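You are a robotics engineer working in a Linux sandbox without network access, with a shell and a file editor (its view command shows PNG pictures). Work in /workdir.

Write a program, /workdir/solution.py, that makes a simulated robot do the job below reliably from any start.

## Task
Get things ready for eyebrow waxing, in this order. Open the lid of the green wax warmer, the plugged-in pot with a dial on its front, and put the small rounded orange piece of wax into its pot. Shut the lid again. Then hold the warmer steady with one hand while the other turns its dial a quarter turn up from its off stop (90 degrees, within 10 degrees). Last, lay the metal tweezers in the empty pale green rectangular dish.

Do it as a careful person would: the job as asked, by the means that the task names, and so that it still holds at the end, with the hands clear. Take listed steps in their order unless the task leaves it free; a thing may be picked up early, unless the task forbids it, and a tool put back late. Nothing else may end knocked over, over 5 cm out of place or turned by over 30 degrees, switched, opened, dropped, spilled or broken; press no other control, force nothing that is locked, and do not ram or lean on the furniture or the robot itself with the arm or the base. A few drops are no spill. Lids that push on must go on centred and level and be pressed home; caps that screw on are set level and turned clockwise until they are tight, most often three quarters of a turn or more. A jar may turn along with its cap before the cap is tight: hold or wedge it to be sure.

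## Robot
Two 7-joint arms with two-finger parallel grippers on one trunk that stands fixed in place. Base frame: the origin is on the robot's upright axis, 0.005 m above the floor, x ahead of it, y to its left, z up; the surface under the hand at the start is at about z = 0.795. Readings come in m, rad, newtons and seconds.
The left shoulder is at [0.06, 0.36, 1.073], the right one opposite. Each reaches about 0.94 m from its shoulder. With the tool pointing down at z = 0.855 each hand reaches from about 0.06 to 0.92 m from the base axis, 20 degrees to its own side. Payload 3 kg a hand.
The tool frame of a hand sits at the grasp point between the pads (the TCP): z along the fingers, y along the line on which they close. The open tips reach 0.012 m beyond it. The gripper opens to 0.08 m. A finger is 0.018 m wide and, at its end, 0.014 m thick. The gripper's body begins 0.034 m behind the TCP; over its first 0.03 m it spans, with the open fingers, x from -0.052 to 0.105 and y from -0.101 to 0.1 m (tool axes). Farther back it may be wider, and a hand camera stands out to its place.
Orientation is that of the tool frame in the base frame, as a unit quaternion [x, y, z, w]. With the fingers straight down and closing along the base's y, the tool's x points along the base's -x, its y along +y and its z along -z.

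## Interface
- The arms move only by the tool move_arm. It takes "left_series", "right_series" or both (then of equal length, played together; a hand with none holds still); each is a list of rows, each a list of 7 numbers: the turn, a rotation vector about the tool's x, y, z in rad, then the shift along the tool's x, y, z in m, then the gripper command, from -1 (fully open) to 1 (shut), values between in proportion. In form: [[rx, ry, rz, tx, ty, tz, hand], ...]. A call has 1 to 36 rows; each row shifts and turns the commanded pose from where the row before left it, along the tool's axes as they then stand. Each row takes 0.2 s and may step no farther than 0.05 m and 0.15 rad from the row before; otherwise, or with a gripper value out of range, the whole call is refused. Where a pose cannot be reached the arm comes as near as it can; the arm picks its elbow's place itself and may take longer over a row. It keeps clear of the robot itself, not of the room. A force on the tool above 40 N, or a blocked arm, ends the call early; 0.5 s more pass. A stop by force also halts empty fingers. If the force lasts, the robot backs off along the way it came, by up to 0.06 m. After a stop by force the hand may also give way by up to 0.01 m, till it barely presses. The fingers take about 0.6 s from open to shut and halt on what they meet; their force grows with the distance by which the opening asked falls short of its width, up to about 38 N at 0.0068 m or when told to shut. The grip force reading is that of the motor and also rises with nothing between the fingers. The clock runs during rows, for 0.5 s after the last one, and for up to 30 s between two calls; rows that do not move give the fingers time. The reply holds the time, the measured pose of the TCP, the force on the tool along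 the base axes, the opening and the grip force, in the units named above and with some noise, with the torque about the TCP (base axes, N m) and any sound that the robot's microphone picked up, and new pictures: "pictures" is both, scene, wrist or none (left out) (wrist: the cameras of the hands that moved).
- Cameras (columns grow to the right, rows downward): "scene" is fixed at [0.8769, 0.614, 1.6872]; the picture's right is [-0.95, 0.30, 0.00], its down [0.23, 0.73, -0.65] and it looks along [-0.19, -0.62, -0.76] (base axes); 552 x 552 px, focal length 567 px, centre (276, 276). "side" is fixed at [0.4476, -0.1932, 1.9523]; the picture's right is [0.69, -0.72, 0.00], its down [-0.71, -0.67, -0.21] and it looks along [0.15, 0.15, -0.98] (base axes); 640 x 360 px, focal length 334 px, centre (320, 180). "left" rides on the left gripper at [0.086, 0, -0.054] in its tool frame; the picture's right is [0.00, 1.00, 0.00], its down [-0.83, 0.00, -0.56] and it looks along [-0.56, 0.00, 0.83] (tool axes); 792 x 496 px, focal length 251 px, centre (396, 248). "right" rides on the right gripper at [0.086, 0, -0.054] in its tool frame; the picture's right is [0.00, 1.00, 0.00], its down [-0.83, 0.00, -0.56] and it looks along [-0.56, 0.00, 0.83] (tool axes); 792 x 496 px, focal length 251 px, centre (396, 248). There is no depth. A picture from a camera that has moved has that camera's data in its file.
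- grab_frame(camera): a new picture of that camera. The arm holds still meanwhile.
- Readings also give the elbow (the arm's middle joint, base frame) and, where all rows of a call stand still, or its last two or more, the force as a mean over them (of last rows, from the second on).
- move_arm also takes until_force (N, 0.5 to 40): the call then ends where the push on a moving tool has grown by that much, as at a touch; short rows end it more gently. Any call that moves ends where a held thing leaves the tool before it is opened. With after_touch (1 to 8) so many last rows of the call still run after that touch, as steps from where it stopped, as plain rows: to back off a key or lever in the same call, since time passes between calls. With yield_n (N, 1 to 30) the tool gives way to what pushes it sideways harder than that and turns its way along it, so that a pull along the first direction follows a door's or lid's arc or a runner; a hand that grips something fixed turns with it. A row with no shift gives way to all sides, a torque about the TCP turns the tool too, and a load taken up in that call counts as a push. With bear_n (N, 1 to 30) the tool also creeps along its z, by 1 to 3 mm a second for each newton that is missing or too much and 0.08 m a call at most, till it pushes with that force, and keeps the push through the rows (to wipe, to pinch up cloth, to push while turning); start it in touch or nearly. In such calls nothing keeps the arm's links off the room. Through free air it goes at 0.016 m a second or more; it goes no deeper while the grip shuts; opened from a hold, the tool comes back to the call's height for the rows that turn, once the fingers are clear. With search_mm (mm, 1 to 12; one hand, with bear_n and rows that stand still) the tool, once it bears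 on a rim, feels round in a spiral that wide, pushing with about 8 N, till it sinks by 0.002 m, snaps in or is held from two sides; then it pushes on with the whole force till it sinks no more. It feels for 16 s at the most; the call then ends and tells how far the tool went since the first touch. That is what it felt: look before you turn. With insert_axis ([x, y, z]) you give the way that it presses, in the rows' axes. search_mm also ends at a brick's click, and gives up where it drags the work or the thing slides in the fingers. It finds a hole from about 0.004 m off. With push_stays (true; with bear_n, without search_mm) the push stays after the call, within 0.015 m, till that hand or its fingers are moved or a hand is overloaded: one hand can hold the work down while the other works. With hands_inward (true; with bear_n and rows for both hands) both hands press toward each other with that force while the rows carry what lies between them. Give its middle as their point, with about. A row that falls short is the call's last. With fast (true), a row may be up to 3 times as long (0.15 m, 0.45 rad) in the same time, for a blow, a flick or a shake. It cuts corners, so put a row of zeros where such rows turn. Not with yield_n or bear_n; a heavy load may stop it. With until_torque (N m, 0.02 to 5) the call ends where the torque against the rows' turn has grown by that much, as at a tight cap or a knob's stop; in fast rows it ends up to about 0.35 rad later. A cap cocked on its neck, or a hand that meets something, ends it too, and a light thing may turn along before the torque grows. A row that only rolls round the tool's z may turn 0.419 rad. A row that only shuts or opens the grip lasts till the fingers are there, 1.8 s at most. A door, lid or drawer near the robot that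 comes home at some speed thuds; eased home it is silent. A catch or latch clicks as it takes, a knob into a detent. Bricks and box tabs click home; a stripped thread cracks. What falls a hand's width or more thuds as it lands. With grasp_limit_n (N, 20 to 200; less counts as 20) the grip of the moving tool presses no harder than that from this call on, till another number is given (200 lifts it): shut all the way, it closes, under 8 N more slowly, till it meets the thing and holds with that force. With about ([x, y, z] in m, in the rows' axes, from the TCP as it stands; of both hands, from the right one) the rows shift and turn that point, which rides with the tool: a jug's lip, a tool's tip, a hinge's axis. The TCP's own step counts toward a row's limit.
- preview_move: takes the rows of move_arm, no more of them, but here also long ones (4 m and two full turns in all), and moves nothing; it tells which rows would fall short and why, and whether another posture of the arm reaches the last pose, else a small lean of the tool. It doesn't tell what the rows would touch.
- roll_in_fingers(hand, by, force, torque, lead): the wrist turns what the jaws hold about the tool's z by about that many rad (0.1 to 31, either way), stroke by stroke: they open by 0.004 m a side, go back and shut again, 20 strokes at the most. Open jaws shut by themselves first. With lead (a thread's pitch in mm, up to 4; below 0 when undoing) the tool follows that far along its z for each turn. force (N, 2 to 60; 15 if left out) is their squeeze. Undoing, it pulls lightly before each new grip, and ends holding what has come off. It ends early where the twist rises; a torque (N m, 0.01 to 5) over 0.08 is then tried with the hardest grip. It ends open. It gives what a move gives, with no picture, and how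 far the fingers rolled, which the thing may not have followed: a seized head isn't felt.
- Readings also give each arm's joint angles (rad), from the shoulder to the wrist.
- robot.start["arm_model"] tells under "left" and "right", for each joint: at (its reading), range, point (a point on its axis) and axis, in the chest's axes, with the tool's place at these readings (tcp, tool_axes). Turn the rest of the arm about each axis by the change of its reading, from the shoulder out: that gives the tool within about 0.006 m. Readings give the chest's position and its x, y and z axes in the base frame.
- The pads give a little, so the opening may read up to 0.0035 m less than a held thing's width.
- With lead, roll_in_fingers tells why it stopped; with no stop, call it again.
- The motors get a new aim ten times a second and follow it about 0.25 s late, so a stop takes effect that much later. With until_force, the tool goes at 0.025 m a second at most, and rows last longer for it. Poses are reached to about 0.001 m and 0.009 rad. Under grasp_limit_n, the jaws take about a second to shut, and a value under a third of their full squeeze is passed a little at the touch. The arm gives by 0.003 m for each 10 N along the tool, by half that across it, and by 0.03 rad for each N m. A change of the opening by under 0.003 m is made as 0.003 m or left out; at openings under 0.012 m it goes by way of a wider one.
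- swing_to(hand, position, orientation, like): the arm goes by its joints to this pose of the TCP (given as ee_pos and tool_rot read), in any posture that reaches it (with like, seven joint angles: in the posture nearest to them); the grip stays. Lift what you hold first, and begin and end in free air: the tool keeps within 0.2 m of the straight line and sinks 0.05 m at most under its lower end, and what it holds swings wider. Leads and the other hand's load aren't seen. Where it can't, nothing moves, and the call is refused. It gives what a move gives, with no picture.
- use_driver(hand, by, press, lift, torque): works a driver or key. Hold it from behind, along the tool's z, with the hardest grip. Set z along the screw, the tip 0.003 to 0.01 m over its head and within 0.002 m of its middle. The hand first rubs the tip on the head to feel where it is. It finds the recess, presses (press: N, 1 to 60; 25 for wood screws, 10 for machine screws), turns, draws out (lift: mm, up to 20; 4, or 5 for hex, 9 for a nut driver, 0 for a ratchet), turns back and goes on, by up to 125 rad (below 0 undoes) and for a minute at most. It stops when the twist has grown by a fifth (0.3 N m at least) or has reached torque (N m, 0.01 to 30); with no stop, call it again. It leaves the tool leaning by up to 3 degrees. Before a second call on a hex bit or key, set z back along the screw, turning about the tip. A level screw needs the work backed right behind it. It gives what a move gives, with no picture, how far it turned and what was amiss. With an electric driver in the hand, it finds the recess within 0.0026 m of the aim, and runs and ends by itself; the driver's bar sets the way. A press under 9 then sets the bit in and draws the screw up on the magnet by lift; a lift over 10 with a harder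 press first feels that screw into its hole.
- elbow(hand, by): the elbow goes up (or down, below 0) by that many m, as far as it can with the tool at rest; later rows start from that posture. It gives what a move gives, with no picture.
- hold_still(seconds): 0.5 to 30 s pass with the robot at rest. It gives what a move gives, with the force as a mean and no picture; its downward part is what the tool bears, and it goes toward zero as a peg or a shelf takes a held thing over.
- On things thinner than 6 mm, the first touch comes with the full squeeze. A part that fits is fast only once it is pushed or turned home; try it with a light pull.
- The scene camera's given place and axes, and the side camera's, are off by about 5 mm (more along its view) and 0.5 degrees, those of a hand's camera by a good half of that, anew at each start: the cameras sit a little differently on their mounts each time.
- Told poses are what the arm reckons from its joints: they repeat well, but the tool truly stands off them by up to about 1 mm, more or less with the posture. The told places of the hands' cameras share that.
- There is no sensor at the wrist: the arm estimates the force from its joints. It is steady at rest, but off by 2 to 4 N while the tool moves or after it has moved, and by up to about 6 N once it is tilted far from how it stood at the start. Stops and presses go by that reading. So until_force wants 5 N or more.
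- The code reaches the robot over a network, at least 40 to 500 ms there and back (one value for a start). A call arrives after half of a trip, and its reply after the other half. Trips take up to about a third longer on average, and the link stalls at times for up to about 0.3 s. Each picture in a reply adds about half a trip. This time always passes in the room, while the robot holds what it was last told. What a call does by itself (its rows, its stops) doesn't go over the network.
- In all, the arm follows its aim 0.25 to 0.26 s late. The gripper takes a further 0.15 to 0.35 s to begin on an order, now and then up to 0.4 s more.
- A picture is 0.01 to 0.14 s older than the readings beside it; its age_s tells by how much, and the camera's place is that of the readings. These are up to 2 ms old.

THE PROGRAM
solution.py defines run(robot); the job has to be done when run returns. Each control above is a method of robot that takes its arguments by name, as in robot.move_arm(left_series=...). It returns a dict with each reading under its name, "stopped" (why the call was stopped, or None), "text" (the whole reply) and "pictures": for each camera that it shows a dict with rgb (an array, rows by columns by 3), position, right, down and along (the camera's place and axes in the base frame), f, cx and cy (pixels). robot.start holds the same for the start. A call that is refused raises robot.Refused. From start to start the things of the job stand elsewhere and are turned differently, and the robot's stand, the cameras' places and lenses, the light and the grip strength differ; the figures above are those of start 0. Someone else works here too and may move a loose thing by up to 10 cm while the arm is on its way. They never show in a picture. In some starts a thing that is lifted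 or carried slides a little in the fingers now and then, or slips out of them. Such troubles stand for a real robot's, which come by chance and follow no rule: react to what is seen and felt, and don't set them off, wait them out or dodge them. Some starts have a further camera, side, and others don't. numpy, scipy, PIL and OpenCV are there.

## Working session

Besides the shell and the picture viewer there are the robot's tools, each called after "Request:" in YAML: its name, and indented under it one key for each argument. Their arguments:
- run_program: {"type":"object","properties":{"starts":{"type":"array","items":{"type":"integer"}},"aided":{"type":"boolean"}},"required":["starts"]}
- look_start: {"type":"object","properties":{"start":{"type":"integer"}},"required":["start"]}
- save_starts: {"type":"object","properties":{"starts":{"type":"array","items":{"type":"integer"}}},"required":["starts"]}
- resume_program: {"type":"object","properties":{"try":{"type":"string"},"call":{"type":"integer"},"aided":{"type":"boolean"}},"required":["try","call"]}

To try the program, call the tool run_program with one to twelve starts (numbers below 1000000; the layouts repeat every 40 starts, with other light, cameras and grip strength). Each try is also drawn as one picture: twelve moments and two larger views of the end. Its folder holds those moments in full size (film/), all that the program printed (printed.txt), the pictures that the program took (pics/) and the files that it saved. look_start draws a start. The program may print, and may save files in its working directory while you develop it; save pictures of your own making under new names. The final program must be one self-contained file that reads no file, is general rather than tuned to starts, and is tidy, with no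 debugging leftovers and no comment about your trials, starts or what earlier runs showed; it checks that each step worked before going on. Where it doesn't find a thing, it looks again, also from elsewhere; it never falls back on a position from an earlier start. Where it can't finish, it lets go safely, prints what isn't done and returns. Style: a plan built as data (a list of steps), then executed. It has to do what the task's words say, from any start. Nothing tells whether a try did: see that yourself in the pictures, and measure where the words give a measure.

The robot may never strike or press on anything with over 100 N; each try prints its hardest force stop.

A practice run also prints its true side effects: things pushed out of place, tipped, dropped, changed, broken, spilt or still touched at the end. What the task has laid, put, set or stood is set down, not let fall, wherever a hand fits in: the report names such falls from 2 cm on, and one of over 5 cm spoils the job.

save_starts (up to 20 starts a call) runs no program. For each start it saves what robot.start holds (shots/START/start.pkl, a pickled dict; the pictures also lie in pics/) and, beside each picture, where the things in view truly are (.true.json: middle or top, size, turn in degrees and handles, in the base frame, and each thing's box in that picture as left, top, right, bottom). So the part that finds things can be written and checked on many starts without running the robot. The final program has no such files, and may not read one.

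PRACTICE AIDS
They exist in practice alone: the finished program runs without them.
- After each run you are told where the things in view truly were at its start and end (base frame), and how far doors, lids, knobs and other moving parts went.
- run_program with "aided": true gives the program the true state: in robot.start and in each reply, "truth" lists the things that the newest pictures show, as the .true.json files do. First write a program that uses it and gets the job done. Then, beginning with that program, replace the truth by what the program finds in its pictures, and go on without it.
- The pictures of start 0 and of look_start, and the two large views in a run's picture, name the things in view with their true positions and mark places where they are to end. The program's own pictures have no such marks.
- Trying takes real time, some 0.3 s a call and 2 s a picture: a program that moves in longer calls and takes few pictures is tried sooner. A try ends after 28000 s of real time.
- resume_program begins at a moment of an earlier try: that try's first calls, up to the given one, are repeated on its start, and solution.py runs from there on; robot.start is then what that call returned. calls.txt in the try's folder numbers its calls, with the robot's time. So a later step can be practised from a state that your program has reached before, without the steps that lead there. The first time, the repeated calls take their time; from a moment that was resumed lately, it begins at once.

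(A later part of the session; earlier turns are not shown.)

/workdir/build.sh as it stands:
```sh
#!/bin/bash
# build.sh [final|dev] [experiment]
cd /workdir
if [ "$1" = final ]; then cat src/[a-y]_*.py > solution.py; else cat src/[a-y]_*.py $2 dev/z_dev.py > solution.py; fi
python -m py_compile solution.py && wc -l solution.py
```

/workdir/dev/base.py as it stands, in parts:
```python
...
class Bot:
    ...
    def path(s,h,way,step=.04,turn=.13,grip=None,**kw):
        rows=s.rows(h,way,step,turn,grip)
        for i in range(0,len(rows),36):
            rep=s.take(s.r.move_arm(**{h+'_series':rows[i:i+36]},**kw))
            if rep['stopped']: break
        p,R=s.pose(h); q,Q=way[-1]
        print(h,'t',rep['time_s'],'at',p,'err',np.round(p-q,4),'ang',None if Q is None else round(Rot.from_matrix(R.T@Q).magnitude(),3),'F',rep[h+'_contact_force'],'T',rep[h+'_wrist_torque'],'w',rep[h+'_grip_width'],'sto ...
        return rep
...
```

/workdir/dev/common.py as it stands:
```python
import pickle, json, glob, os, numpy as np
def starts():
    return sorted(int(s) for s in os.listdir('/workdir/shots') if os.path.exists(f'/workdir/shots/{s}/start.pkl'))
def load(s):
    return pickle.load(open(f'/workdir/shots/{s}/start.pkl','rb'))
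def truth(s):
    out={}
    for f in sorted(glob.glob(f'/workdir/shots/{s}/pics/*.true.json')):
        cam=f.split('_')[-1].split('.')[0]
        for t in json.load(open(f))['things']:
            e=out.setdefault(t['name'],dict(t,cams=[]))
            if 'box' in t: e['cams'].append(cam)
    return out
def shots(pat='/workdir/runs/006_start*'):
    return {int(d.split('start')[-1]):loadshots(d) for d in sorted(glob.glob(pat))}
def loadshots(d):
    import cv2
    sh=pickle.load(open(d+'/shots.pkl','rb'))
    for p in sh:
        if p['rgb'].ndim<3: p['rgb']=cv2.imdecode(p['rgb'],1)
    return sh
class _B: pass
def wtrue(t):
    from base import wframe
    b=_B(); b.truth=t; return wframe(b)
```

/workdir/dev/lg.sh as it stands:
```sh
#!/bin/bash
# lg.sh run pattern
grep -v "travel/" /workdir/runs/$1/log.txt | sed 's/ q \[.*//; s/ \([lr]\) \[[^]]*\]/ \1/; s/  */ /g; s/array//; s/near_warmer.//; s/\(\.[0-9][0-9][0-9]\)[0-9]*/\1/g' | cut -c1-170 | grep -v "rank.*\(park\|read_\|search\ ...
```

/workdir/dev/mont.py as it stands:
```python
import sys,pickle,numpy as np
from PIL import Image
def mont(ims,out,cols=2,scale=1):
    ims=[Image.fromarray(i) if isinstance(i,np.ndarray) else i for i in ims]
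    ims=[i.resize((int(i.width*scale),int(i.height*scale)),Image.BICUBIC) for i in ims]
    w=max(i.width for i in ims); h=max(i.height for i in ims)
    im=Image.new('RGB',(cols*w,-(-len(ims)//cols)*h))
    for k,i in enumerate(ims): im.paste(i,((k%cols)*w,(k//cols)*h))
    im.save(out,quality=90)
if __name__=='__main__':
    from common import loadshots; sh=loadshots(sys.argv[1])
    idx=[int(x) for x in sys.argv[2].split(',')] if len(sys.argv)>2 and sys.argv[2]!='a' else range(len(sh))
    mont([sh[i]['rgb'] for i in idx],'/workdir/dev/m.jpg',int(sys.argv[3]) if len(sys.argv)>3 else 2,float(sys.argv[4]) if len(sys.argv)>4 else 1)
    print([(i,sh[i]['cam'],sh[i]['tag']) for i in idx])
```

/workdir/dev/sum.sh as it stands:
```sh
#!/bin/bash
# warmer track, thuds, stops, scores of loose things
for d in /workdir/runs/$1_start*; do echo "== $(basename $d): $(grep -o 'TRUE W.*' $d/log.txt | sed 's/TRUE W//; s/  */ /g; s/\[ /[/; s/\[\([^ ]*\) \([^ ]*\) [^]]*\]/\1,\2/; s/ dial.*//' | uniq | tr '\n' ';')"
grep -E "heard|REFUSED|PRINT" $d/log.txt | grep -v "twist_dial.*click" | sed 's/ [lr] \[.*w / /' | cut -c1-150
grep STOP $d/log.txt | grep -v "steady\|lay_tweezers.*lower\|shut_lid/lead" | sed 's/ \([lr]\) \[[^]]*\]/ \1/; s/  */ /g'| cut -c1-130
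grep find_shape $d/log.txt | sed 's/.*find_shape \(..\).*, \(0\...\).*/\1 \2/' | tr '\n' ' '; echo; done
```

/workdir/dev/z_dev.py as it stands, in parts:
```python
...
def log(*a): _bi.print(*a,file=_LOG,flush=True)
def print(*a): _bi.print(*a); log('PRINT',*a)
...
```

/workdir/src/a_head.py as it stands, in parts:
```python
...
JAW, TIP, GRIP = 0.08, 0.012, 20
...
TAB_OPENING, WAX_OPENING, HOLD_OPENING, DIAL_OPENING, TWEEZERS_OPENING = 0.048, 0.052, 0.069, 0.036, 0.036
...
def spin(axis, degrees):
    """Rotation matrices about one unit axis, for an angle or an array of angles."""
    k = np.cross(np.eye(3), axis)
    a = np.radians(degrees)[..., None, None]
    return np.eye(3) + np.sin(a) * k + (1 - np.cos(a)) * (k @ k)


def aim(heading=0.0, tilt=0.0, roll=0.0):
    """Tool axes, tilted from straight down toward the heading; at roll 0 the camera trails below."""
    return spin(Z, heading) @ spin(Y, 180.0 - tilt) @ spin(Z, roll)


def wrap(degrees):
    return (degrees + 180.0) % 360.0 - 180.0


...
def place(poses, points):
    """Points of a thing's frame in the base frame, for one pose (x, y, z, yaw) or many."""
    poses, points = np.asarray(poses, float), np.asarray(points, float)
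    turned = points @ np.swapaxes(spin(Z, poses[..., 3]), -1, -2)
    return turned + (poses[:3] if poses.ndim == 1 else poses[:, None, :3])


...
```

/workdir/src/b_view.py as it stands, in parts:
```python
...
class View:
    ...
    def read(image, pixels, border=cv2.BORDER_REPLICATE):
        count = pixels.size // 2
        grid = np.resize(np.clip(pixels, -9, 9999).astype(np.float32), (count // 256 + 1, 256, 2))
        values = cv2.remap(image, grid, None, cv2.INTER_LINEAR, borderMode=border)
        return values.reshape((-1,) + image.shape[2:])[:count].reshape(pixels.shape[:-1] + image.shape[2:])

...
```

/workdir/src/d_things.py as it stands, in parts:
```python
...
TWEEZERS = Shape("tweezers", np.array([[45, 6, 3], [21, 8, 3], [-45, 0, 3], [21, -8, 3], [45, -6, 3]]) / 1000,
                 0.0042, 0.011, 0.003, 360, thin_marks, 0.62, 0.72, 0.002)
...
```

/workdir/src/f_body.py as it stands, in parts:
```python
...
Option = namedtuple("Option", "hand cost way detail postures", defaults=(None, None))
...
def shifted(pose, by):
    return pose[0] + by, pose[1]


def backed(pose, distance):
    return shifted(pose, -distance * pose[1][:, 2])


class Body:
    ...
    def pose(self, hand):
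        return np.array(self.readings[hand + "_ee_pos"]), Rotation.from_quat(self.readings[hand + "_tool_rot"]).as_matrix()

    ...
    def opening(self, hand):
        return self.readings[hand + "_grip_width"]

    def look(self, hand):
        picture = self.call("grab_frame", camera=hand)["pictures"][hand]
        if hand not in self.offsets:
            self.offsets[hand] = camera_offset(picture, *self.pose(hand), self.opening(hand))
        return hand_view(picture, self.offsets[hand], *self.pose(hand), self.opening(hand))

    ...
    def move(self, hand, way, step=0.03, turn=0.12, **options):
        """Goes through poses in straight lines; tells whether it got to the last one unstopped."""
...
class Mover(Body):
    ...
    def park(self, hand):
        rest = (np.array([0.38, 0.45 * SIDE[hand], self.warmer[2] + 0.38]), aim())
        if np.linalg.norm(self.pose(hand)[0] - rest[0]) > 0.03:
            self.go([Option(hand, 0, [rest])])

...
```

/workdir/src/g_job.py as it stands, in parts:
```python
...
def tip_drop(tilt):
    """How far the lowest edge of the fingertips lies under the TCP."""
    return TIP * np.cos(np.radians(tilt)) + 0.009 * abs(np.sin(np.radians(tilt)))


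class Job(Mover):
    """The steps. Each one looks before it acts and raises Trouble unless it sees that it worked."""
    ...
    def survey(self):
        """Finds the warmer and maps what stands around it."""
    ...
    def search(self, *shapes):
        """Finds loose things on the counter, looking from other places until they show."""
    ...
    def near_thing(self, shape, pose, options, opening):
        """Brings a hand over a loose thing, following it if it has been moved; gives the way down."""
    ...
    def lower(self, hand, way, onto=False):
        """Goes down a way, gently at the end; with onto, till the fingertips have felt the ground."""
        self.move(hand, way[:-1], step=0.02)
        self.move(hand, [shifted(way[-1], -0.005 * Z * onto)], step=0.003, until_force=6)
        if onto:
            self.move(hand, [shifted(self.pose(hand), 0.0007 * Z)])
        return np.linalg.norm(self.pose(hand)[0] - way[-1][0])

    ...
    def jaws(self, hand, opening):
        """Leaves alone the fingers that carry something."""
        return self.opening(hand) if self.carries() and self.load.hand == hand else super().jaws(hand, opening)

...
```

Request:
run_program:
  starts: [26,27,29,30,31,118]
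  aided: true

```text
start 26: the program ran to its end; ended at 326 s after 170 calls; force stops 1, the hardest at 40 N; side effects: none; picture: runs/021_start26/film.png
truly, at the start (base frame, m): wax warmer lid middle [0.835, -0.045, 0.913], turned to -0.0 degrees (shut 0.0, open 100.0); wax block middle [0.562, 0.015, 0.814], turned -161.0 degrees; wax warmer middle [0.832, -0.044, 0.854], turned -92.0 degrees; wax warmer dial middle [0.747, -0.032, 0.846], turned to 0.0 degrees (shut 0.0, open 140.0); tweezers middle [0.525, 0.185, 0.808], turned -174.0 degrees; wax dish middle [0.459, -0.19, 0.814], turned -152.0 degrees; makeup mirror head middle [0.848, -0.285, 1.037], turned to 0.0 degrees (shut 0.0, open 40.0); dabber dish middle [0.607, -0.167, 0.895], slid to -0.0 (shut 0.0, open 0.004); gel pot lid middle [0.603, -0.277, 0.832], turned -92.0 degrees; first false fingernail middle [0.601, -0.345, 0.824], turned -92.0 degrees; second false fingernail middle [0.601, -0.361, 0.824], turned -92.0 degrees; third false fingernail middle [0.6, -0.377, 0.824], turned -92.0 degrees; fourth false fingernail middle [0.6, -0.393, 0.824], turned -92.0 degrees; fifth false fingernail middle [0.599, -0.409, 0.824], turned -92.0 degrees; first false fingernail middle [0.651, -0.347, 0.824], turned -92.0 degrees; polish remover dabber middle [0.607, -0.167, 0.846], turned -92.0 degrees
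truly, at the end (base frame, m): wax warmer lid middle [0.837, -0.046, 0.913], turned to -0.0 degrees (shut 0.0, open 100.0); wax block middle [42.58, 16.216, -99.986], turned -169.0 degrees; wax warmer middle [0.835, -0.046, 0.854], turned -93.0 degrees; wax warmer dial middle [0.749, -0.032, 0.846], turned to 89.7 degrees (shut 0.0, open 140.0); tweezers middle [0.458, -0.19, 0.812], turned -61.0 degrees; wax dish middle [0.459, -0.19, 0.814], turned -152.0 degrees; spare toothbrush head middle [0.615, 0.418, 0.843], turned -92.0 degrees; spare toothbrush head middle [0.614, 0.388, 0.843], turned -92.0 degrees; fifth false fingernail middle [0.599, -0.409, 0.824], turned -92.0 degrees; fourth false fingernail middle [0.6, -0.393, 0.824], turned -92.0 degrees; third false fingernail middle [0.6, -0.377, 0.824], turned -92.0 degrees; second false fingernail middle [0.601, -0.361, 0.824], turned -92.0 degrees; first false fingernail middle [0.601, -0.345, 0.824], turned -92.0 degrees; press-on nail stand middle [0.6, -0.377, 0.814], turned -92.0 degrees
truly, parts that move: wax warmer lid turns from 0 (shut) to 100 (open) degrees: -0 at the start, -0 to 93.3 on the way, -0 at the end; wax warmer dial turns from 0 (shut) to 140 (open) degrees: 0 at the start, 0 to 89.7 on the way, 89.7 at the end; makeup mirror head turns from 0 (shut) to 40 (open) degrees: 0 at the start, 0 to 0 on the way, 0 at the end; dabber dish slides from 0 (shut) to 4 (open) mm: -0 at the start, -0 to -0 on the way, -0 at the end; mirror light button slides from 0 (shut) to 2 (open) mm: -0 at the start, -0 to -0 on the way, -0 at the end; roller set switch turns from -11 (shut) to 11 (open) degrees: -11 at the start, -11 to -11 on the way, -11 at the end; roller set lid turns from 0 (shut) to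 92 (open) degrees: -0 at the start, -0 to -0 on the way, -0 at the end; nail care drawer slides from 0 (shut) to 425 (open) mm: 74.7 at the start, 74.7 to 74.7 on the way, 74.7 at the end
lay the tweezers in the dish: no tweezers in the fingers
Done.

start 27: the program ran to its end; ended at 279 s after 153 calls; force stops 0; side effects: none; picture: runs/021_start27/film.png
truly, at the start (base frame, m): wax warmer lid middle [0.833, 0.04, 0.918], turned to -0.0 degrees (shut 0.0, open 100.0); wax block middle [0.388, 0.044, 0.819], turned 165.0 degrees; wax warmer middle [0.83, 0.04, 0.859], turned -83.0 degrees; wax warmer dial middle [0.744, 0.04, 0.851], turned to 0.0 degrees (shut 0.0, open 140.0); tweezers middle [0.482, -0.038, 0.813], turned 115.0 degrees; wax dish middle [0.39, -0.194, 0.819], turned 33.0 degrees; roller set lid middle [0.798, 0.328, 0.9], turned to -0.0 degrees (shut 0.0, open 92.0); hot roller middle [0.597, 0.318, 0.841], turned -83.0 degrees; hot roller middle [0.648, 0.284, 0.841], turned -83.0 degrees; dabber dish middle [0.626, -0.116, 0.9], slid to -0.0 (shut 0.0, open 0.004); hot roller middle [0.639, 0.363, 0.841], turned -83.0 degrees; hot roller middle [0.607, 0.239, 0.841], turned -83.0 degrees; makeup mirror head middle [0.883, -0.196, 1.042], turned to 0.0 degrees (shut 0.0, open 40.0); spare toothbrush head middle [0.55, 0.434, 0.848], turned -83.0 degrees; spare toothbrush head middle [0.546, 0.464, 0.848], turned -83.0 degrees; roller set switch middle [0.73, 0.249, 0.831], turned to -11.0 degrees (shut -11.0, open 11.0)
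truly, at the end (base frame, m): wax warmer lid middle [0.831, 0.04, 0.918], turned to -0.0 degrees (shut 0.0, open 100.0); wax block middle [39.65, 22.408, -99.981], turned 157.0 degrees; wax warmer middle [0.828, 0.04, 0.859], turned -83.0 degrees; wax warmer dial middle [0.741, 0.039, 0.851], turned to 89.2 degrees (shut 0.0, open 140.0); tweezers middle [0.389, -0.194, 0.817], turned 122.0 degrees; wax dish middle [0.39, -0.194, 0.819], turned 33.0 degrees; spare toothbrush head middle [0.546, 0.464, 0.848], turned -83.0 degrees; spare toothbrush head middle [0.55, 0.434, 0.848], turned -83.0 degrees; hot roller middle [0.597, 0.318, 0.841], turned -83.0 degrees; pacifier middle [0.534, 0.649, 0.833], turned -83.0 degrees; hot roller middle [0.639, 0.363, 0.841], turned -83.0 degrees
truly, parts that move: wax warmer lid turns from 0 (shut) to 100 (open) degrees: -0 at the start, -0 to 89.4 on the way, -0 at the end; wax warmer dial turns from 0 (shut) to 140 (open) degrees: 0 at the start, 0 to 89.2 on the way, 89.2 at the end; roller set lid turns from 0 (shut) to 92 (open) degrees: -0 at the start, -0 to -0 on the way, -0 at the end; dabber dish slides from 0 (shut) to 4 (open) mm: -0 at the start, -0 to -0 on the way, -0 at the end; makeup mirror head turns from 0 (shut) to 40 (open) degrees: 0 at the start, 0 to 0 on the way, 0 at the end; roller set switch turns from -11 (shut) to 11 (open) degrees: -11 at the start, -11 to -11 on the way, -11 at the end; mirror light button slides from 0 (shut) to 2 (open) mm: -0 at the start, -0 to -0 on the way, -0 at the end; nail care drawer slides from 0 (shut) to 425 (open) mm: 0 at the start, 0 to 0 on the way, 0 at the end
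Done.

start 29: the program ran to its end; ended at 299 s after 154 calls; force stops 0; side effects: none; picture: runs/021_start29/film.png
truly, at the start (base frame, m): wax warmer lid middle [0.811, -0.042, 0.912], turned to -0.0 degrees (shut 0.0, open 100.0); wax block middle [0.323, -0.017, 0.813], turned -59.0 degrees; wax warmer middle [0.808, -0.042, 0.853], turned -91.0 degrees; wax warmer dial middle [0.723, -0.03, 0.845], turned to 0.0 degrees (shut 0.0, open 140.0); tweezers middle [0.337, 0.085, 0.807], turned 114.0 degrees; wax dish middle [0.445, -0.379, 0.813], turned -179.0 degrees; hot roller middle [0.615, 0.187, 0.835], turned -91.0 degrees; dabber dish middle [0.584, -0.166, 0.894], slid to -0.0 (shut 0.0, open 0.004); hot roller middle [0.617, 0.267, 0.835], turned -91.0 degrees; makeup mirror head middle [0.826, -0.283, 1.036], turned to 0.0 degrees (shut 0.0, open 40.0); hot roller middle [0.663, 0.226, 0.835], turned -91.0 degrees; hot roller middle [0.665, 0.306, 0.835], turned -91.0 degrees; nail polish bottle middle [0.92, -0.316, 1.371], turned -88.0 degrees; roller set switch middle [0.739, 0.18, 0.825], turned to -11.0 degrees (shut -11.0, open 11.0); polish remover dabber middle [0.584, -0.166, 0.845], turned -91.0 degrees; spare toothbrush head middle [0.587, 0.389, 0.842], turned -91.0 degrees
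truly, at the end (base frame, m): wax warmer lid middle [0.809, -0.043, 0.912], turned to -0.0 degrees (shut 0.0, open 100.0); wax block middle [42.453, 16.482, -99.987], turned -73.0 degrees; wax warmer middle [0.807, -0.043, 0.853], turned -91.0 degrees; wax warmer dial middle [0.721, -0.031, 0.845], turned to 90.0 degrees (shut 0.0, open 140.0); tweezers middle [0.435, -0.379, 0.811], turned 91.0 degrees; wax dish middle [0.445, -0.379, 0.813], turned -179.0 degrees; spare toothbrush head middle [0.588, 0.419, 0.842], turned -91.0 degrees; spare toothbrush head middle [0.587, 0.389, 0.842], turned -91.0 degrees; fifth false fingernail middle [0.578, -0.408, 0.824], turned -91.0 degrees; fourth false fingernail middle [0.578, -0.392, 0.824], turned -91.0 degrees; third false fingernail middle [0.578, -0.376, 0.824], turned -91.0 degrees; second false fingernail middle [0.579, -0.36, 0.824], turned -91.0 degrees; first false fingernail middle [0.579, -0.344, 0.824], turned -91.0 degrees; press-on nail stand middle [0.578, -0.376, 0.813], turned -91.0 degrees; fifth false fingernail middle [0.628, -0.41, 0.824], turned -91.0 degrees; fourth false fingernail middle [0.628, -0.394, 0.824], turned -91.0 degrees
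truly, parts that move: wax warmer lid turns from 0 (shut) to 100 (open) degrees: -0 at the start, -0 to 92.6 on the way, -0 at the end; wax warmer dial turns from 0 (shut) to 140 (open) degrees: 0 at the start, 0 to 90 on the way, 90 at the end; dabber dish slides from 0 (shut) to 4 (open) mm: -0 at the start, -0 to -0 on the way, -0 at the end; makeup mirror head turns from 0 (shut) to 40 (open) degrees: 0 at the start, 0 to 0 on the way, 0 at the end; roller set switch turns from -11 (shut) to 11 (open) degrees: -11 at the start, -11 to -11 on the way, -11 at the end; roller set lid turns from 0 (shut) to 92 (open) degrees: -0 at the start, -0 to -0 on the way, -0 at the end; mirror light button slides from 0 (shut) to 2 (open) mm: -0 at the start, -0 to -0 on the way, -0 at the end; nail care drawer slides from 0 (shut) to 425 (open) mm: 0 at the start, 0 to 0 on the way, 0 at the end
Done.

start 30: the program ran to its end; ended at 340 s after 162 calls; force stops 0; side effects: none; picture: runs/021_start30/film.png
truly, at the start (base frame, m): wax warmer lid middle [0.82, 0.009, 0.909], turned to -0.0 degrees (shut 0.0, open 100.0); wax block middle [0.565, 0.377, 0.809], turned -41.0 degrees; wax warmer middle [0.817, 0.01, 0.849], turned -92.0 degrees; wax warmer dial middle [0.732, 0.023, 0.841], turned to 0.0 degrees (shut 0.0, open 140.0); tweezers middle [0.437, 0.213, 0.803], turned 0.0 degrees; wax dish middle [0.392, -0.291, 0.809], turned 79.0 degrees; dabber dish middle [0.591, -0.112, 0.89], slid to -0.0 (shut 0.0, open 0.004); polish remover dabber middle [0.591, -0.112, 0.842], turned -92.0 degrees; hot roller middle [0.627, 0.24, 0.831], turned -92.0 degrees; hot roller middle [0.63, 0.32, 0.831], turned -92.0 degrees; makeup mirror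 head middle [0.832, -0.231, 1.032], turned to 0.0 degrees (shut 0.0, open 40.0); gel pot lid middle [0.587, -0.222, 0.827], turned -92.0 degrees; hot roller middle [0.675, 0.279, 0.831], turned -92.0 degrees
truly, at the end (base frame, m): wax warmer lid middle [0.819, 0.009, 0.909], turned to -0.0 degrees (shut 0.0, open 100.0); wax block middle [42.634, 16.094, -99.991], turned -65.0 degrees; wax warmer middle [0.816, 0.009, 0.849], turned -90.0 degrees; wax warmer dial middle [0.731, 0.019, 0.841], turned to 89.6 degrees (shut 0.0, open 140.0); tweezers middle [0.39, -0.292, 0.807], turned -13.0 degrees; wax dish middle [0.392, -0.291, 0.809], turned 79.0 degrees; spare toothbrush head middle [0.601, 0.443, 0.838], turned -92.0 degrees; spare toothbrush head middle [0.602, 0.473, 0.838], turned -92.0 degrees; fifth false fingernail middle [0.583, -0.354, 0.82], turned -92.0 degrees; fourth false fingernail middle [0.583, -0.338, 0.82], turned -92.0 degrees; third false fingernail middle [0.584, -0.322, 0.82], turned -92.0 degrees; second false fingernail middle [0.584, -0.306, 0.82], turned -92.0 degrees; press-on nail stand middle [0.584, -0.322, 0.809], turned -92.0 degrees; first false fingernail middle [0.585, -0.29, 0.82], turned -92.0 degrees; hot roller middle [0.63, 0.32, 0.831], turned -92.0 degrees
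truly, parts that move: wax warmer lid turns from 0 (shut) to 100 (open) degrees: -0 at the start, -0 to 92.8 on the way, -0 at the end; wax warmer dial turns from 0 (shut) to 140 (open) degrees: 0 at the start, 0 to 89.6 on the way, 89.6 at the end; dabber dish slides from 0 (shut) to 4 (open) mm: -0 at the start, -0 to -0 on the way, -0 at the end; makeup mirror head turns from 0 (shut) to 40 (open) degrees: 0 at the start, 0 to 0 on the way, 0 at the end; roller set switch turns from -11 (shut) to 11 (open) degrees: -11 at the start, -11 to -11 on the way, -11 at the end; roller set lid turns from 0 (shut) to 92 (open) degrees: -0 at the start, -0 to -0 on the way, -0 at the end; mirror light button slides from 0 (shut) to 2 (open) mm: -0 at the start, -0 to -0 on the way, -0 at the end; sanitizer start button slides from 0 (shut) to 2 (open) mm: -0 at the start, -0 to -0 on the way, -0 at the end
Done.

start 31: the program ran to its end; ended at 359 s after 153 calls; force stops 0; side effects: none; picture: runs/021_start31/film.png
truly, at the start (base frame, m): wax warmer lid middle [0.842, -0.015, 0.908], turned to -0.0 degrees (shut 0.0, open 100.0); wax block middle [0.394, 0.238, 0.808], turned 5.0 degrees; wax warmer middle [0.839, -0.015, 0.848], turned -88.0 degrees; wax warmer dial middle [0.753, -0.007, 0.84], turned to 0.0 degrees (shut 0.0, open 140.0); tweezers middle [0.497, -0.062, 0.802], turned -179.0 degrees; wax dish middle [0.442, -0.213, 0.808], turned -67.0 degrees; hot roller middle [0.634, 0.203, 0.83], turned -88.0 degrees; makeup mirror head middle [0.87, -0.254, 1.031], turned to 0.0 degrees (shut 0.0, open 40.0); hot roller middle [0.632, 0.283, 0.83], turned -88.0 degrees; dabber dish middle [0.622, -0.151, 0.889], slid to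 -0.0 (shut 0.0, open 0.004); nail polish bottle middle [0.965, -0.283, 1.366], turned -84.0 degrees; hot roller middle [0.68, 0.245, 0.83], turned -88.0 degrees; nail polish bottle middle [0.973, -0.331, 1.366], turned -92.0 degrees; nail polish bottle middle [0.974, -0.378, 1.366], turned -91.0 degrees; hot roller middle [0.678, 0.325, 0.83], turned -88.0 degrees; spare toothbrush head middle [0.596, 0.403, 0.837], turned -88.0 degrees
truly, at the end (base frame, m): wax warmer lid middle [0.838, -0.015, 0.908], turned to -0.0 degrees (shut 0.0, open 100.0); wax block middle [41.531, 18.733, -99.992], turned 21.0 degrees; wax warmer middle [0.835, -0.015, 0.848], turned -88.0 degrees; wax warmer dial middle [0.749, -0.008, 0.84], turned to 89.2 degrees (shut 0.0, open 140.0); tweezers middle [0.441, -0.213, 0.806], turned -156.0 degrees; wax dish middle [0.442, -0.213, 0.808], turned -67.0 degrees; fan timer dial middle [0.229, -0.756, 1.194], turned to 0.0 degrees (shut 0.0, open 270.0); spare toothbrush head middle [0.595, 0.433, 0.837], turned -88.0 degrees; spare toothbrush head middle [0.596, 0.403, 0.837], turned -88.0 degrees; fifth false fingernail middle [0.629, -0.393, 0.819], turned -88.0 degrees; fourth false fingernail middle [0.628, -0.377, 0.819], turned -88.0 degrees; third false fingernail middle [0.628, -0.361, 0.819], turned -88.0 degrees
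truly, parts that move: wax warmer lid turns from 0 (shut) to 100 (open) degrees: -0 at the start, -0 to 93 on the way, -0 at the end; wax warmer dial turns from 0 (shut) to 140 (open) degrees: 0 at the start, 0 to 89.2 on the way, 89.2 at the end; makeup mirror head turns from 0 (shut) to 40 (open) degrees: 0 at the start, 0 to 0 on the way, 0 at the end; dabber dish slides from 0 (shut) to 4 (open) mm: -0 at the start, -0 to -0 on the way, -0 at the end; roller set switch turns from -11 (shut) to 11 (open) degrees: -11 at the start, -11 to -11 on the way, -11 at the end; roller set lid turns from 0 (shut) to 92 (open) degrees: -0 at the start, -0 to -0 on the way, -0 at the end; mirror light button slides from 0 (shut) to 2 (open) mm: -0 at the start, -0 to -0 on the way, -0 at the end; nail care drawer slides from 0 (shut) to 425 (open) mm: 0 at the start, 0 to 0 on the way, 0 at the end
Done.

start 118: the program ran to its end; ended at 376 s after 161 calls; force stops 0; side effects: none; picture: runs/021_start118/film.png
truly, at the start (base frame, m): wax warmer lid middle [0.852, -0.12, 0.932], turned to 12.2 degrees (shut 0.0, open 100.0); wax block middle [0.562, -0.031, 0.818], turned -177.0 degrees; wax warmer middle [0.846, -0.119, 0.858], turned -97.0 degrees; wax warmer dial middle [0.762, -0.099, 0.85], turned to 0.0 degrees (shut 0.0, open 140.0); tweezers middle [0.46, -0.137, 0.812], turned 92.0 degrees; wax dish middle [0.361, -0.377, 0.818], turned 94.0 degrees; dabber dish middle [0.61, -0.221, 0.899], slid to -0.0 (shut 0.0, open 0.004); hot roller middle [0.676, 0.127, 0.84], turned -97.0 degrees; gel pot lid middle [0.597, -0.331, 0.836], turned -97.0 degrees; hot roller middle [0.686, 0.207, 0.84], turned -97.0 degrees; first false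 fingernail middle [0.589, -0.398, 0.829], turned -97.0 degrees; polish remover dabber middle [0.61, -0.221, 0.851], turned -97.0 degrees; second false fingernail middle [0.587, -0.414, 0.829], turned -97.0 degrees; third false fingernail middle [0.585, -0.43, 0.829], turned -97.0 degrees; hot roller middle [0.728, 0.161, 0.84], turned -97.0 degrees; gel polish pot middle [0.597, -0.331, 0.82], turned -97.0 degrees
truly, at the end (base frame, m): wax warmer lid middle [0.849, -0.122, 0.918], turned to -0.0 degrees (shut 0.0, open 100.0); wax block middle [43.895, 12.294, -99.982], turned 175.0 degrees; wax warmer middle [0.846, -0.121, 0.858], turned -97.0 degrees; wax warmer dial middle [0.762, -0.1, 0.85], turned to 89.7 degrees (shut 0.0, open 140.0); tweezers middle [0.36, -0.38, 0.816], turned 4.0 degrees; wax dish middle [0.361, -0.377, 0.818], turned 94.0 degrees; fan timer dial middle [0.131, -0.76, 1.204], turned to 0.0 degrees (shut 0.0, open 270.0); fifth false fingernail middle [0.581, -0.462, 0.829], turned -97.0 degrees; fourth false fingernail middle [0.583, -0.446, 0.829], turned -97.0 degrees; third false fingernail middle [0.585, -0.43, 0.829], turned -97.0 degrees; second false fingernail middle [0.587, -0.414, 0.829], turned -97.0 degrees; first false fingernail middle [0.589, -0.398, 0.829], turned -97.0 degrees; press-on nail stand middle [0.585, -0.43, 0.818], turned -97.0 degrees; gel pot lid middle [0.597, -0.331, 0.836], turned -97.0 degrees; dabber dish middle [0.61, -0.221, 0.899], slid to -0.0 (shut 0.0, open 0.004); fifth false fingernail middle [0.631, -0.468, 0.829], turned -97.0 degrees
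truly, parts that move: wax warmer lid turns from 0 (shut) to 100 (open) degrees: 12.2 at the start, -0 to 92.7 on the way, -0 at the end; wax warmer dial turns from 0 (shut) to 140 (open) degrees: 0 at the start, 0 to 89.7 on the way, 89.7 at the end; dabber dish slides from 0 (shut) to 4 (open) mm: -0 at the start, -0 to -0 on the way, -0 at the end; makeup mirror head turns from 0 (shut) to 40 (open) degrees: 0 at the start, 0 to 0 on the way, 0 at the end; mirror light button slides from 0 (shut) to 2 (open) mm: -0 at the start, -0 to -0 on the way, -0 at the end; roller set switch turns from -11 (shut) to 11 (open) degrees: -11 at the start, -11 to -11 on the way, -11 at the end; roller set lid turns from 0 (shut) to 92 (open) degrees: -0 at the start, -0 to -0 on the way, -0 at the end; nail care drawer slides from 0 (shut) to 425 (open) mm: 0 at the start, 0 to 0 on the way, 0 at the end
Done.
```

```bash
cd /workdir/dev && ./sum.sh 021; grep STOP ../runs/021_start26/log.txt | sed 's/  */ /g' | cut -c1-220;  ./lg.sh 021_start26 "shut_lid|lid_angle" | grep -v rank | sed -n 5,16p; python - <<'E'
from lib import *
ims=[]
for s in(26,29):
  for i,p in enumerate(loadshots(f'../runs/021_start{s}')):
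    if 'lay_tw' in p['tag']: print(i,p['tag'][12:],p['truth']['tweezers']['centre'],p['truth']['tweezers']['tilt'],p['pose'][p['cam']][0].round(3).tolist())
    if s==29 and '_lower' in p['tag']: ims.append(p['rgb'])
mont(ims,'m.jpg',4,.5)
E
```

```text
== 021_start118:  0.849,-0.12 lid 12.2; 0.85,-0.12 lid 54.4; 0.85,-0.12 lid 92.7; 0.849,-0.121 lid -0.0;
PRINT Done.
wa 0.97 wa 0.96 wa 0.92 di 0.79 tw 0.87 tw 0.80 di 0.57 di 0.52 tw 0.67 
== 021_start26:  0.835,-0.045 lid -0.0; 0.837,-0.045 lid 54.8; 0.837,-0.045 lid 93.3; 0.837,-0.046 lid -0.0; 0.838,-0.046 lid -0.0;
PRINT lay the tweezers in the dish: no tweezers in the fingers
PRINT Done.
139 276.4 lay_tweezers/take/jaws/jaws l [-325.6 212.5 17.1] F [1.6 0.3 3. ] w 0.0 STOP row 1 (left hand): the force on the tool pa
wa 0.97 wa 0.97 wa 0.92 di 0.75 tw 0.84 tw 0.84 di 0.74 tw 0.78 tw 0.81 di 0.65 di 0.61 tw 0.77 
== 021_start27:  0.834,0.04 lid -0.0; 0.837,0.04 lid 53.1; 0.837,0.04 lid 89.4; 0.831,0.04 lid -0.0;
75 127.4 shut_lid/lead_lid/move 18 (left hand): the force on the tool changed by as much as  heard: thud
PRINT Done.
wa 0.96 wa 0.96 wa 0.93 di 0.70 tw 0.82 tw 0.83 di 0.61 di 0.58 tw 0.79 
== 021_start29:  0.811,-0.042 lid -0.0; 0.812,-0.042 lid 54.2; 0.812,-0.042 lid 92.6; 0.806,-0.042 lid -0.0; 0.807,-0.043 lid -0.0; 0.81,-0.043 lid -0.0;
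77 138.8 shut_lid/lead_lid/move 20 (left hand): the force on the tool changed by as much as  heard: thud
PRINT Done.
wa 0.96 wa 0.95 wa 0.89 di 0.80 tw 0.85 tw 0.83 di 0.64 di 0.66 tw 0.72 
== 021_start30:  0.82,0.009 lid -0.0; 0.822,0.01 lid 54.4; 0.822,0.01 lid 92.8; 0.82,0.009 lid -0.0; 0.819,0.009 lid -0.0; 0.82,0.01 lid -0.0;
PRINT Done.
wa 0.95 wa 0.97 wa 0.91 di 0.78 tw 0.81 tw 0.80 di 0.69 di 0.67 tw 0.79 
== 021_start31:  0.843,-0.015 lid -0.0; 0.843,-0.015 lid 55.2; 0.843,-0.015 lid 92.9; 0.838,-0.016 lid -0.0; 0.838,-0.015 lid -0.0; 0.839,-0.015 lid -0.0;
PRINT Done.
wa 0.97 wa 0.95 wa 0.91 di 0.77 tw 0.86 tw 0.72 di 0.69 di 0.68 tw 0.73 
76 137.5 shut_lid/lead_lid/move r [ 0.763 -0.043 0.911] [-76.2 -0.4 107.6] F [-0.2 -0.7 3.3] w 0.03 STOP row 21 (right hand): the force on the tool changed by as much as
90 191.1 turn_dial/steady/move l [ 0.861 -0.013 0.926] [ 23.2 34.5 122.2] F [ 0.5 -1.2 2.2] w 0.0799 0.0 STOP row 18 (left hand): the force on the tool changed by as much as 
136 273.0 lay_tweezers/take/_lower/move l [0.526 0.185 0.819] [-325.9 212.4 15.5] F [0.6 0.4 2.4] w 0.036 STOP row 9 (left hand): the force on the tool changed by as much as w
139 276.4 lay_tweezers/take/jaws/jaws l [0.526 0.185 0.821] [-325.6 212.5 17.1] F [1.6 0.3 3. ] w 0.0 STOP row 1 (left hand): the force on the tool passed its limit at 40 stops so far: 1, the hardest at 40 N
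153 300.9 lay_tweezers/take/_lower/move l [0.533 0.128 0.817] [-315.8 156. 13.7] F [0. 1.1 2.3] w 0.036 STOP row 10 (left hand): the force on the tool changed by as much as stops so far: 1, the hardest at 40 N
162 315.2 lay_tweezers/_lower/move l [ 0.458 -0.189 0.822] [-370.7 -165.1 18.7] F [ 0.8 0.3 -0.2] w 0.0132 STOP row 10 (left hand): the force on the tool changed by as much as stops so far: 1, the hardest at 40 N
68 pic 19 right shut_lid/read_lid/see_warmer TRUE W [ 0.837 -0.045 0.805 -2.3 ] lid 93.3 dial 0.0
 lid_angle 92.5 0.0s
69 114.6 shut_lid/near_tab/jaws/jaws r [-116.3 -61.8 209.7] F [-0.6 -0.1 0.1] w 0.047
73 124.4 shut_lid/lead_lid/move r [ 71.9 1.1 244.7] F [-1.4 0.2 -0.2] w 0.047
74 126.3 shut_lid/lead_lid/jaws/jaws r [ 72. 1. 244.6] F [-0.8 0.7 0. ] w 0.029
75 132.5 shut_lid/lead_lid/move r [-73.8 -0.4 129.5] F [1.5 0.1 2.5] w 0.03
76 137.5 shut_lid/lead_lid/move r [-76.2 -0.4 107.6] F [-0.2 -0.7 3.3] w 0.03 STOP row 21 (right hand): the force on the tool changed by as much as
77 138.7 shut_lid/lead_lid/jaws/jaws r [-76.1 -0.4 107.7] F [ 0. -0.6 1. ] w 0.047
78 139.8 shut_lid/lead_lid/move r [-107.6 -0.9 132.3] F [ 0.4 1.5 -0.3] w 0.047
79 141.2 shut_lid/read_lid/jaws/jaws r [-108.2 -0.7 132. ] F [ 0.2 1.9 -0.1] w 0.079
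81 pic 20 right shut_lid/read_lid/see_warmer TRUE W [ 0.837 -0.046 0.805 -2.3 ] lid -0.0 dial 0.0
 lid_angle 0.25 0.0s
25 /search [0.525, 0.185, 0.808] 0 [0.42, -0.22, 1.143]
26 /search [0.525, 0.185, 0.808] 0 [0.42, 0.22, 1.143]
27 /near_thing [0.525, 0.185, 0.808] 0 [0.52, 0.252, 0.936]
28 /take/_lower [0.525, 0.185, 0.808] 0 [0.526, 0.185, 0.842]
29 /take/_lower [0.525, 0.185, 0.808] 0 [0.526, 0.185, 0.819]
30 /search [0.532, 0.129, 0.808] 0 [0.42, 0.22, 1.144]
31 /search [0.532, 0.129, 0.808] 0 [0.42, -0.22, 1.144]
32 /near_thing [0.532, 0.129, 0.808] 0 [0.536, 0.094, 0.948]
33 /take/_lower [0.532, 0.129, 0.808] 0 [0.533, 0.128, 0.84]
34 /take/_lower [0.532, 0.129, 0.808] 0 [0.533, 0.128, 0.818]
35 /near_thing [0.458, -0.191, 0.944] 0 [0.459, -0.19, 0.955]
36 /_lower [0.458, -0.19, 0.833] 0 [0.458, -0.189, 0.844]
37 /_lower [0.458, -0.19, 0.813] 0 [0.458, -0.189, 0.822]
38  [0.458, -0.19, 0.812] 0 [0.459, -0.189, 0.955]
25 /search [0.337, 0.085, 0.807] 0 [0.42, 0.22, 1.143]
26 /search [0.337, 0.085, 0.807] 0 [0.42, -0.22, 1.143]
27 /near_thing [0.337, 0.085, 0.807] 0 [0.338, 0.084, 0.95]
28 /take/_lower [0.337, 0.085, 0.807] 0 [0.337, 0.085, 0.839]
29 /take/_lower [0.337, 0.085, 0.807] 0 [0.338, 0.084, 0.818]
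30 /near_thing [0.441, -0.38, 0.945] 0 [0.446, -0.38, 0.955]
31 /_lower [0.435, -0.379, 0.834] 0 [0.444, -0.379, 0.844]
32 /_lower [0.435, -0.379, 0.812] 0 [0.444, -0.378, 0.822]
33  [0.435, -0.379, 0.811] 0 [0.444, -0.381, 0.955]
```

View /workdir/dev/m.jpg

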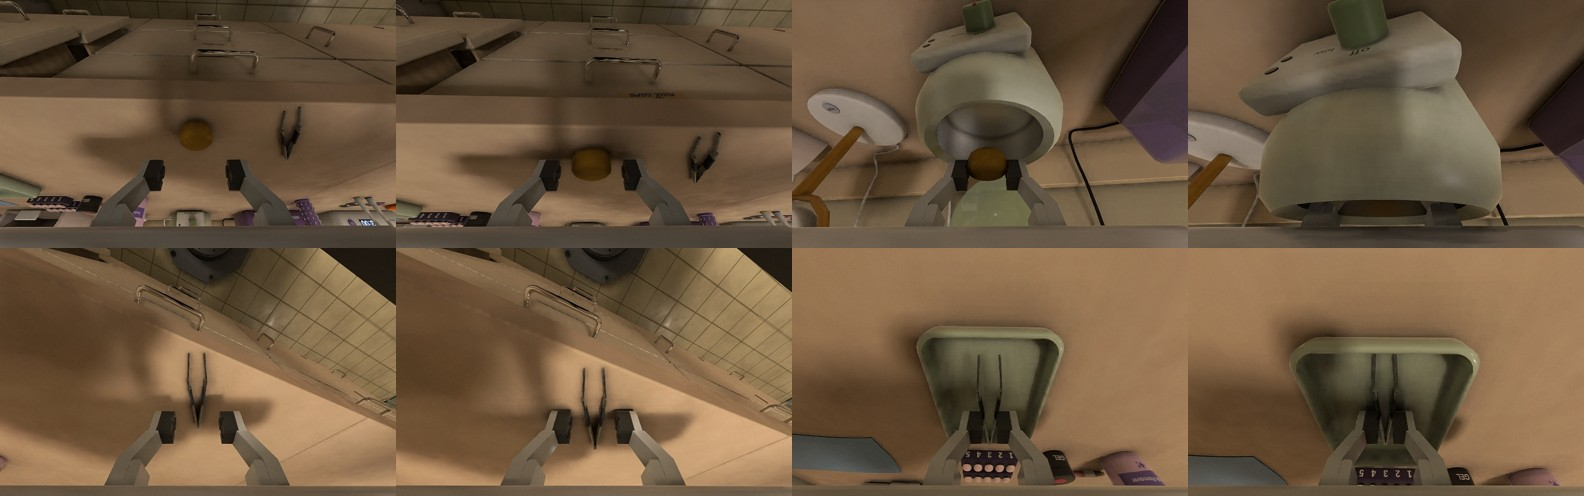

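```bash
cd /workdir/dev; cat > mv.py <<'E'
import sys,glob,pickle,re,os,numpy as np
for d in sorted(sum([glob.glob('../runs/'+a) for a in sys.argv[1:]],[])):
    if not os.path.exists(d+'/shots.pkl'): continue
    sh=pickle.load(open(d+'/shots.pkl','rb')); out=[]
    for n in('wax block','tweezers','wax dish','wax warmer'):
        tr=[(p['tag'],np.array(p['truth'][n]['centre']),p['pose'][p['cam']][0]) for p in sh if n in p['truth']]
        for (ta,a,ha),(tb,b,hb) in zip(tr,tr[1:]):
            if abs(b[2]-tr[0][1][2])>.003: break
            if np.linalg.norm(a-b)>.012: out.append((n,ta,tb,(b-a).round(3).tolist(),round(float(np.linalg.norm(ha-a)),2),round(float(np.linalg.norm(hb-a)),2)))
    L=open(d+'/log.txt').read()
    print(d[8:],[m for m in re.findall(r'rank lay_tweezers/near_thing.*cost \S+ (\(.*?\))',L)[1::2] if ', 0)' not in m],*out,end=' | ')
E
python mv.py '01[1-9]*' '02*'
```

```text
011_start0 [] | 011_start11 [] | 011_start12 [] | Traceback (most recent call last):
  File "/workdir/dev/mv.py", line 6, in <module>
    tr=[(p['tag'],np.array(p['truth'][n]['centre']),p['pose'][p['cam']][0]) for p in sh if n in p['truth']]
                                                    ~~~~~~~~~^^^^^^^^^^
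KeyError: 'scene'
```

```bash
cd /workdir/dev && python mv.py '01[3-9]*' '02*'; ./lg.sh 021_start26 "rank lay_tweezers/(near|prefer)"; cat mock.py; sed -n '1,/^def drum_distance/p' ../src/e_arm.py | grep -n "def \|self\.[a-z]*,.* = \|self\.[a-z]* = " | cut -c1-150
```

```text
013_start0 [] | 013_start12 [] | 013_start33 [] | 014_start18 [] ('wax warmer', 'open_lid/swing_lid/near_warmer/see_warmer', 'open_lid/read_lid/near_warmer/see_warmer', [0.051, 0.006, 0.0], 0.16, 0.21) | 014_start3 [] | 014_start32 [] ('wax warmer', 'open_lid/swing_lid/near_warmer/see_warmer', 'open_lid/read_lid/near_warmer/see_warmer', [0.044, -0.004, 0.0], 0.15, 0.21) | 014_start33 [] | 015_start1 [] | 015_start18 [] | 015_start32 [] | 015_start38 [] | 016_start38 ['(0, -30)'] | 016_start44 [] | 016_start45 [] | 016_start46 [] | 016_start54 [] | 018_start103 [] | 018_start104 [] | 018_start108 [] | 018_start54 [] ('wax warmer', 'open_lid/lift_lid/near_warmer/see_warmer', 'open_lid/lift_lid/read_lid/near_warmer/see_warmer', [-0.017, -0.001, 0.0], 0.14, 0.21) | 019_start100 [] | 019_start108 [] | 019_start119 [] | 019_start13 ['(180, 15)'] | 019_start9 [] | 020_start104 [] | 020_start119 [] | 020_start15 [] | 020_start17 [] | 020_start25 [] | 020_start26 ['(180, -30)'] ('tweezers', 'lay_tweezers/near_thing', 'lay_tweezers/search', [0.005, -0.056, 0.0], 0.14, 0.35) | 021_start118 ['(180, 15)'] | 021_start26 ['(180, -15)'] ('tweezers', 'lay_tweezers/take/_lower', 'lay_tweezers/search', [0.007, -0.056, 0.0], 0.01, 0.35) | 021_start27 [] | 021_start29 [] | 021_start30 [] | 021_start31 [] |  rank lay_tweezers/prefer/best 128 23 left cost 6.02 None crowd [0. 0.95 0. 0. 0. ]
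 rank lay_tweezers/near_thing/go/best 8 22 left cost 5.95 (180, -30) crowd [0. 0.95 0. 0. 0. ]
 rank lay_tweezers/near_thing/go/best 8 62 left cost 4.19 (180, -15) crowd [0. 1. 0. 0. 0.]
 rank lay_tweezers/prefer/best 128 188 left cost 3.14 None crowd [0. 0.66 0. 0. 0. ]
 rank lay_tweezers/near_thing/go/best 8 54 left cost 3.11 (0, -15) crowd [0. 0.66 0. 0. 0. ]
 rank lay_tweezers/near_thing/go/best 8 86 left cost 2.18 (0, 0) crowd [0. 0.97 0. 0. 0. ]
 rank lay_tweezers/near_thing/go/best 8 153 left cost 0.49 (0, 0) crowd [0. 0. 0. 0. 0.]
 rank lay_tweezers/near_thing/go/best 8 153 left cost 0.08 (0, 0) crowd [0. 0. 0. 0. 0.]
from lib import *
import lib
if not os.path.exists('pts.npy'):
    sh=views(loadshots('../runs/008_start22')); v=[p['view'] for p in sh]
    P=np.vstack([stereo_points(v[2],[v[1],v[3]],.76,1.15),stereo_points(v[6],[v[5],v[7]],.76,1.15)])
    np.save('pts.npy',(P-[.833,-.063,.803])@spin(Z,-2.7))
PTS=np.load('pts.npy')
class R:
    class Refused(Exception): pass
def mock(s,cls=None):
    r=R(); r.start=load(s); j=(cls or Mover)(r); T=truth(s); O,Rw,yaw=wtrue(T); j.warmer=np.array([*O,yaw]); j.T=T
    j.clutter=Clutter(place([*O,yaw if yaw<15 else 6],PTS),j.warmer)
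    def setq(h,q):
        p,a=j.arms[h].tool(q); j.readings.update({h+'_joint angles':q,h+'_ee_pos':p,h+'_tool_rot':Rotation.from_matrix(a).as_quat()}); return True
    def move(h,way,*a,**k):
        q=j.joints(h)[None]
        for w in way: q,ok=j.arms[h].solve(q,*w)
        return setq(h,q[0]) and ok[0]
    def jaws(h,w,**k): j.readings[h+'_grip_width']=w; return w
    j.swing=setq; j.move=move; j.jaws=jaws
    for h in HANDS: j.park(h)
    return j
def replay(d,k=-1):
    """a job with the clutter of a recorded run, and the warmer as believed at picture k"""
    sh=views(loadshots('../runs/'+d)); r=R(); r.start=pickle.load(open(f'../runs/{d}/start.pkl','rb'))
    j=mock(12,Job); j.arms={h:Arm(r.start,h) for h in HANDS}; j.readings.update(r.start); it=iter(sh); j.look=lambda h:next(it)['view']; j.clutter=None; j.survey()
    j.warmer=sh[k]['warmer']; j.lid=sh[k]['lid']; j.sh=sh; j.clear_hands(); return j
def hmap(j,balls=()):
    H=j.clutter.height; im=cv2.applyColorMap(np.uint8(np.clip(H/.25,0,1)*255),cv2.COLORMAP_JET)[...,::-1]; im=cv2.resize(im,None,fx=6,fy=6,interpolation=0)
    f=lambda p:tuple(np.int32(((p[:2]-j.clutter.origin[:2])/j.clutter.PITCH+.5)*6)[::-1])
    cv2.circle(im,f(j.warmer),int(.075/.008*6),(0,255,0)); cv2.circle(im,f(place(j.warmer,DIAL_FACE)),6,(0,255,0))
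    for p,r in balls: cv2.circle(im,f(p),int(r/.008*6),(255,255,255))
    return im[::-1,::-1][:560,200:1000].copy()
7:    def __init__(self, start, hand):
10:        self.at, (self.low, self.high) = np.array(model["at"]), np.array(model["range"]).T
11:        self.points, self.axes = model["point"] @ chest + origin, unit(model["axis"] @ chest)
12:        self.tcp = model["tcp"] @ chest + origin
22:        self.link, self.centres, self.radii = map(np.array, zip(*balls))
23:        self.fingers = slice(-len(FINGER_BALLS), None)
24:        self.hand = slice(-len(HAND_BALLS + FINGER_BALLS), -len(FINGER_BALLS))
25:        self.links = slice(0, self.hand.start)
27:    def chain(self, q):
37:    def tool(self, q):
41:    def balls(self, q, opening):
47:    def solve(self, q, position, axes, rounds=10):
65:def drum_distance(points, low, profile):
```

```bash
cd /workdir/dev && python mont.py ../runs/021_start26 27,28,29 3 0.6
```

```text
[(27, 'left', 'lay_tweezers/near_thing'), (28, 'left', 'lay_tweezers/take/_lower'), (29, 'left', 'lay_tweezers/take/_lower')]
```

View /workdir/dev/m.jpg

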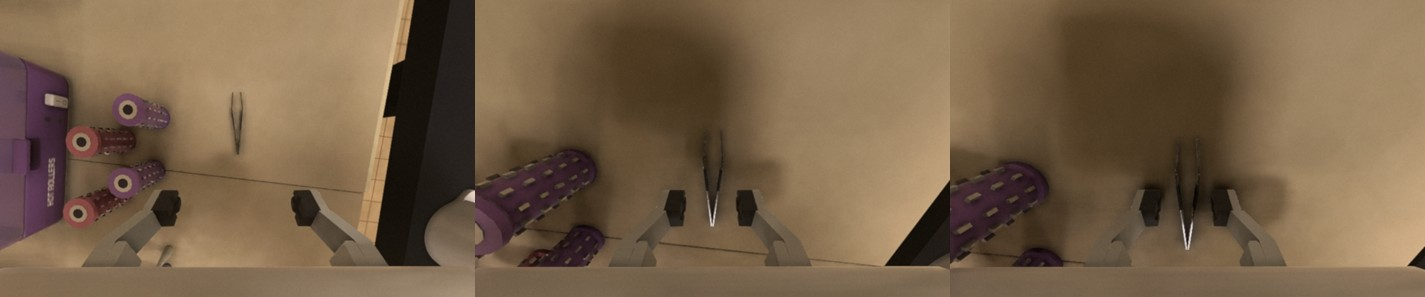

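```bash
cd /workdir && cat > dev/e7.py <<'E'

def run(robot):
    j=Job(robot); j.survey(); pose,=j.search(TWEEZERS); hand='left'; j.park('right')
    def rel():
        j.look(hand); t=_T['tweezers']; return ((np.array(t['centre'])-j.pose(hand)[0])@spin(Z,pose[3])*1000).round().tolist(),t['tilt'],t['yaw'],round(j.opening(hand)*1000,1)
    for along,tilt in((.021,0),(.021,15),(.021,-15),(.021,-30),(.021,30),(.027,0),(.015,0),(.034,0),(-.036,0),(0,0),(0,15),(0,-15)):
        def opts(p,v):
            grip=(place(p,[along,0,tip_drop(tilt)]),aim(p[3]+180*(abs(wrap(p[3]))>90),tilt))
            return [Option(hand,0,[backed(grip,.135),*(shifted(grip,z*Z) for z in(.04,.024,0))])]
        try:
            j.jaws(hand,JAW); ch=j.near_thing(TWEEZERS,pose,opts,TWEEZERS_OPENING)
            j.jaws(hand,TWEEZERS_OPENING); j.lower(hand,ch.way,True); j.jaws(hand,0); a=rel()
            j.move(hand,[shifted(j.pose(hand),.012*Z)]); robot.hold_still(seconds=20); j.move(hand,[shifted(j.pose(hand),.001*Z)]); b=rel()
            log('RES',along,tilt,a,b)
            j.move(hand,[ch.way[-1]],step=.003,until_force=6); j.jaws(hand,.036); j.move(hand,ch.way[1::-1])
        except Trouble as e: log('RES',along,tilt,e)
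E
./build.sh dev dev/e7.py
```

```text
1317 solution.py
```

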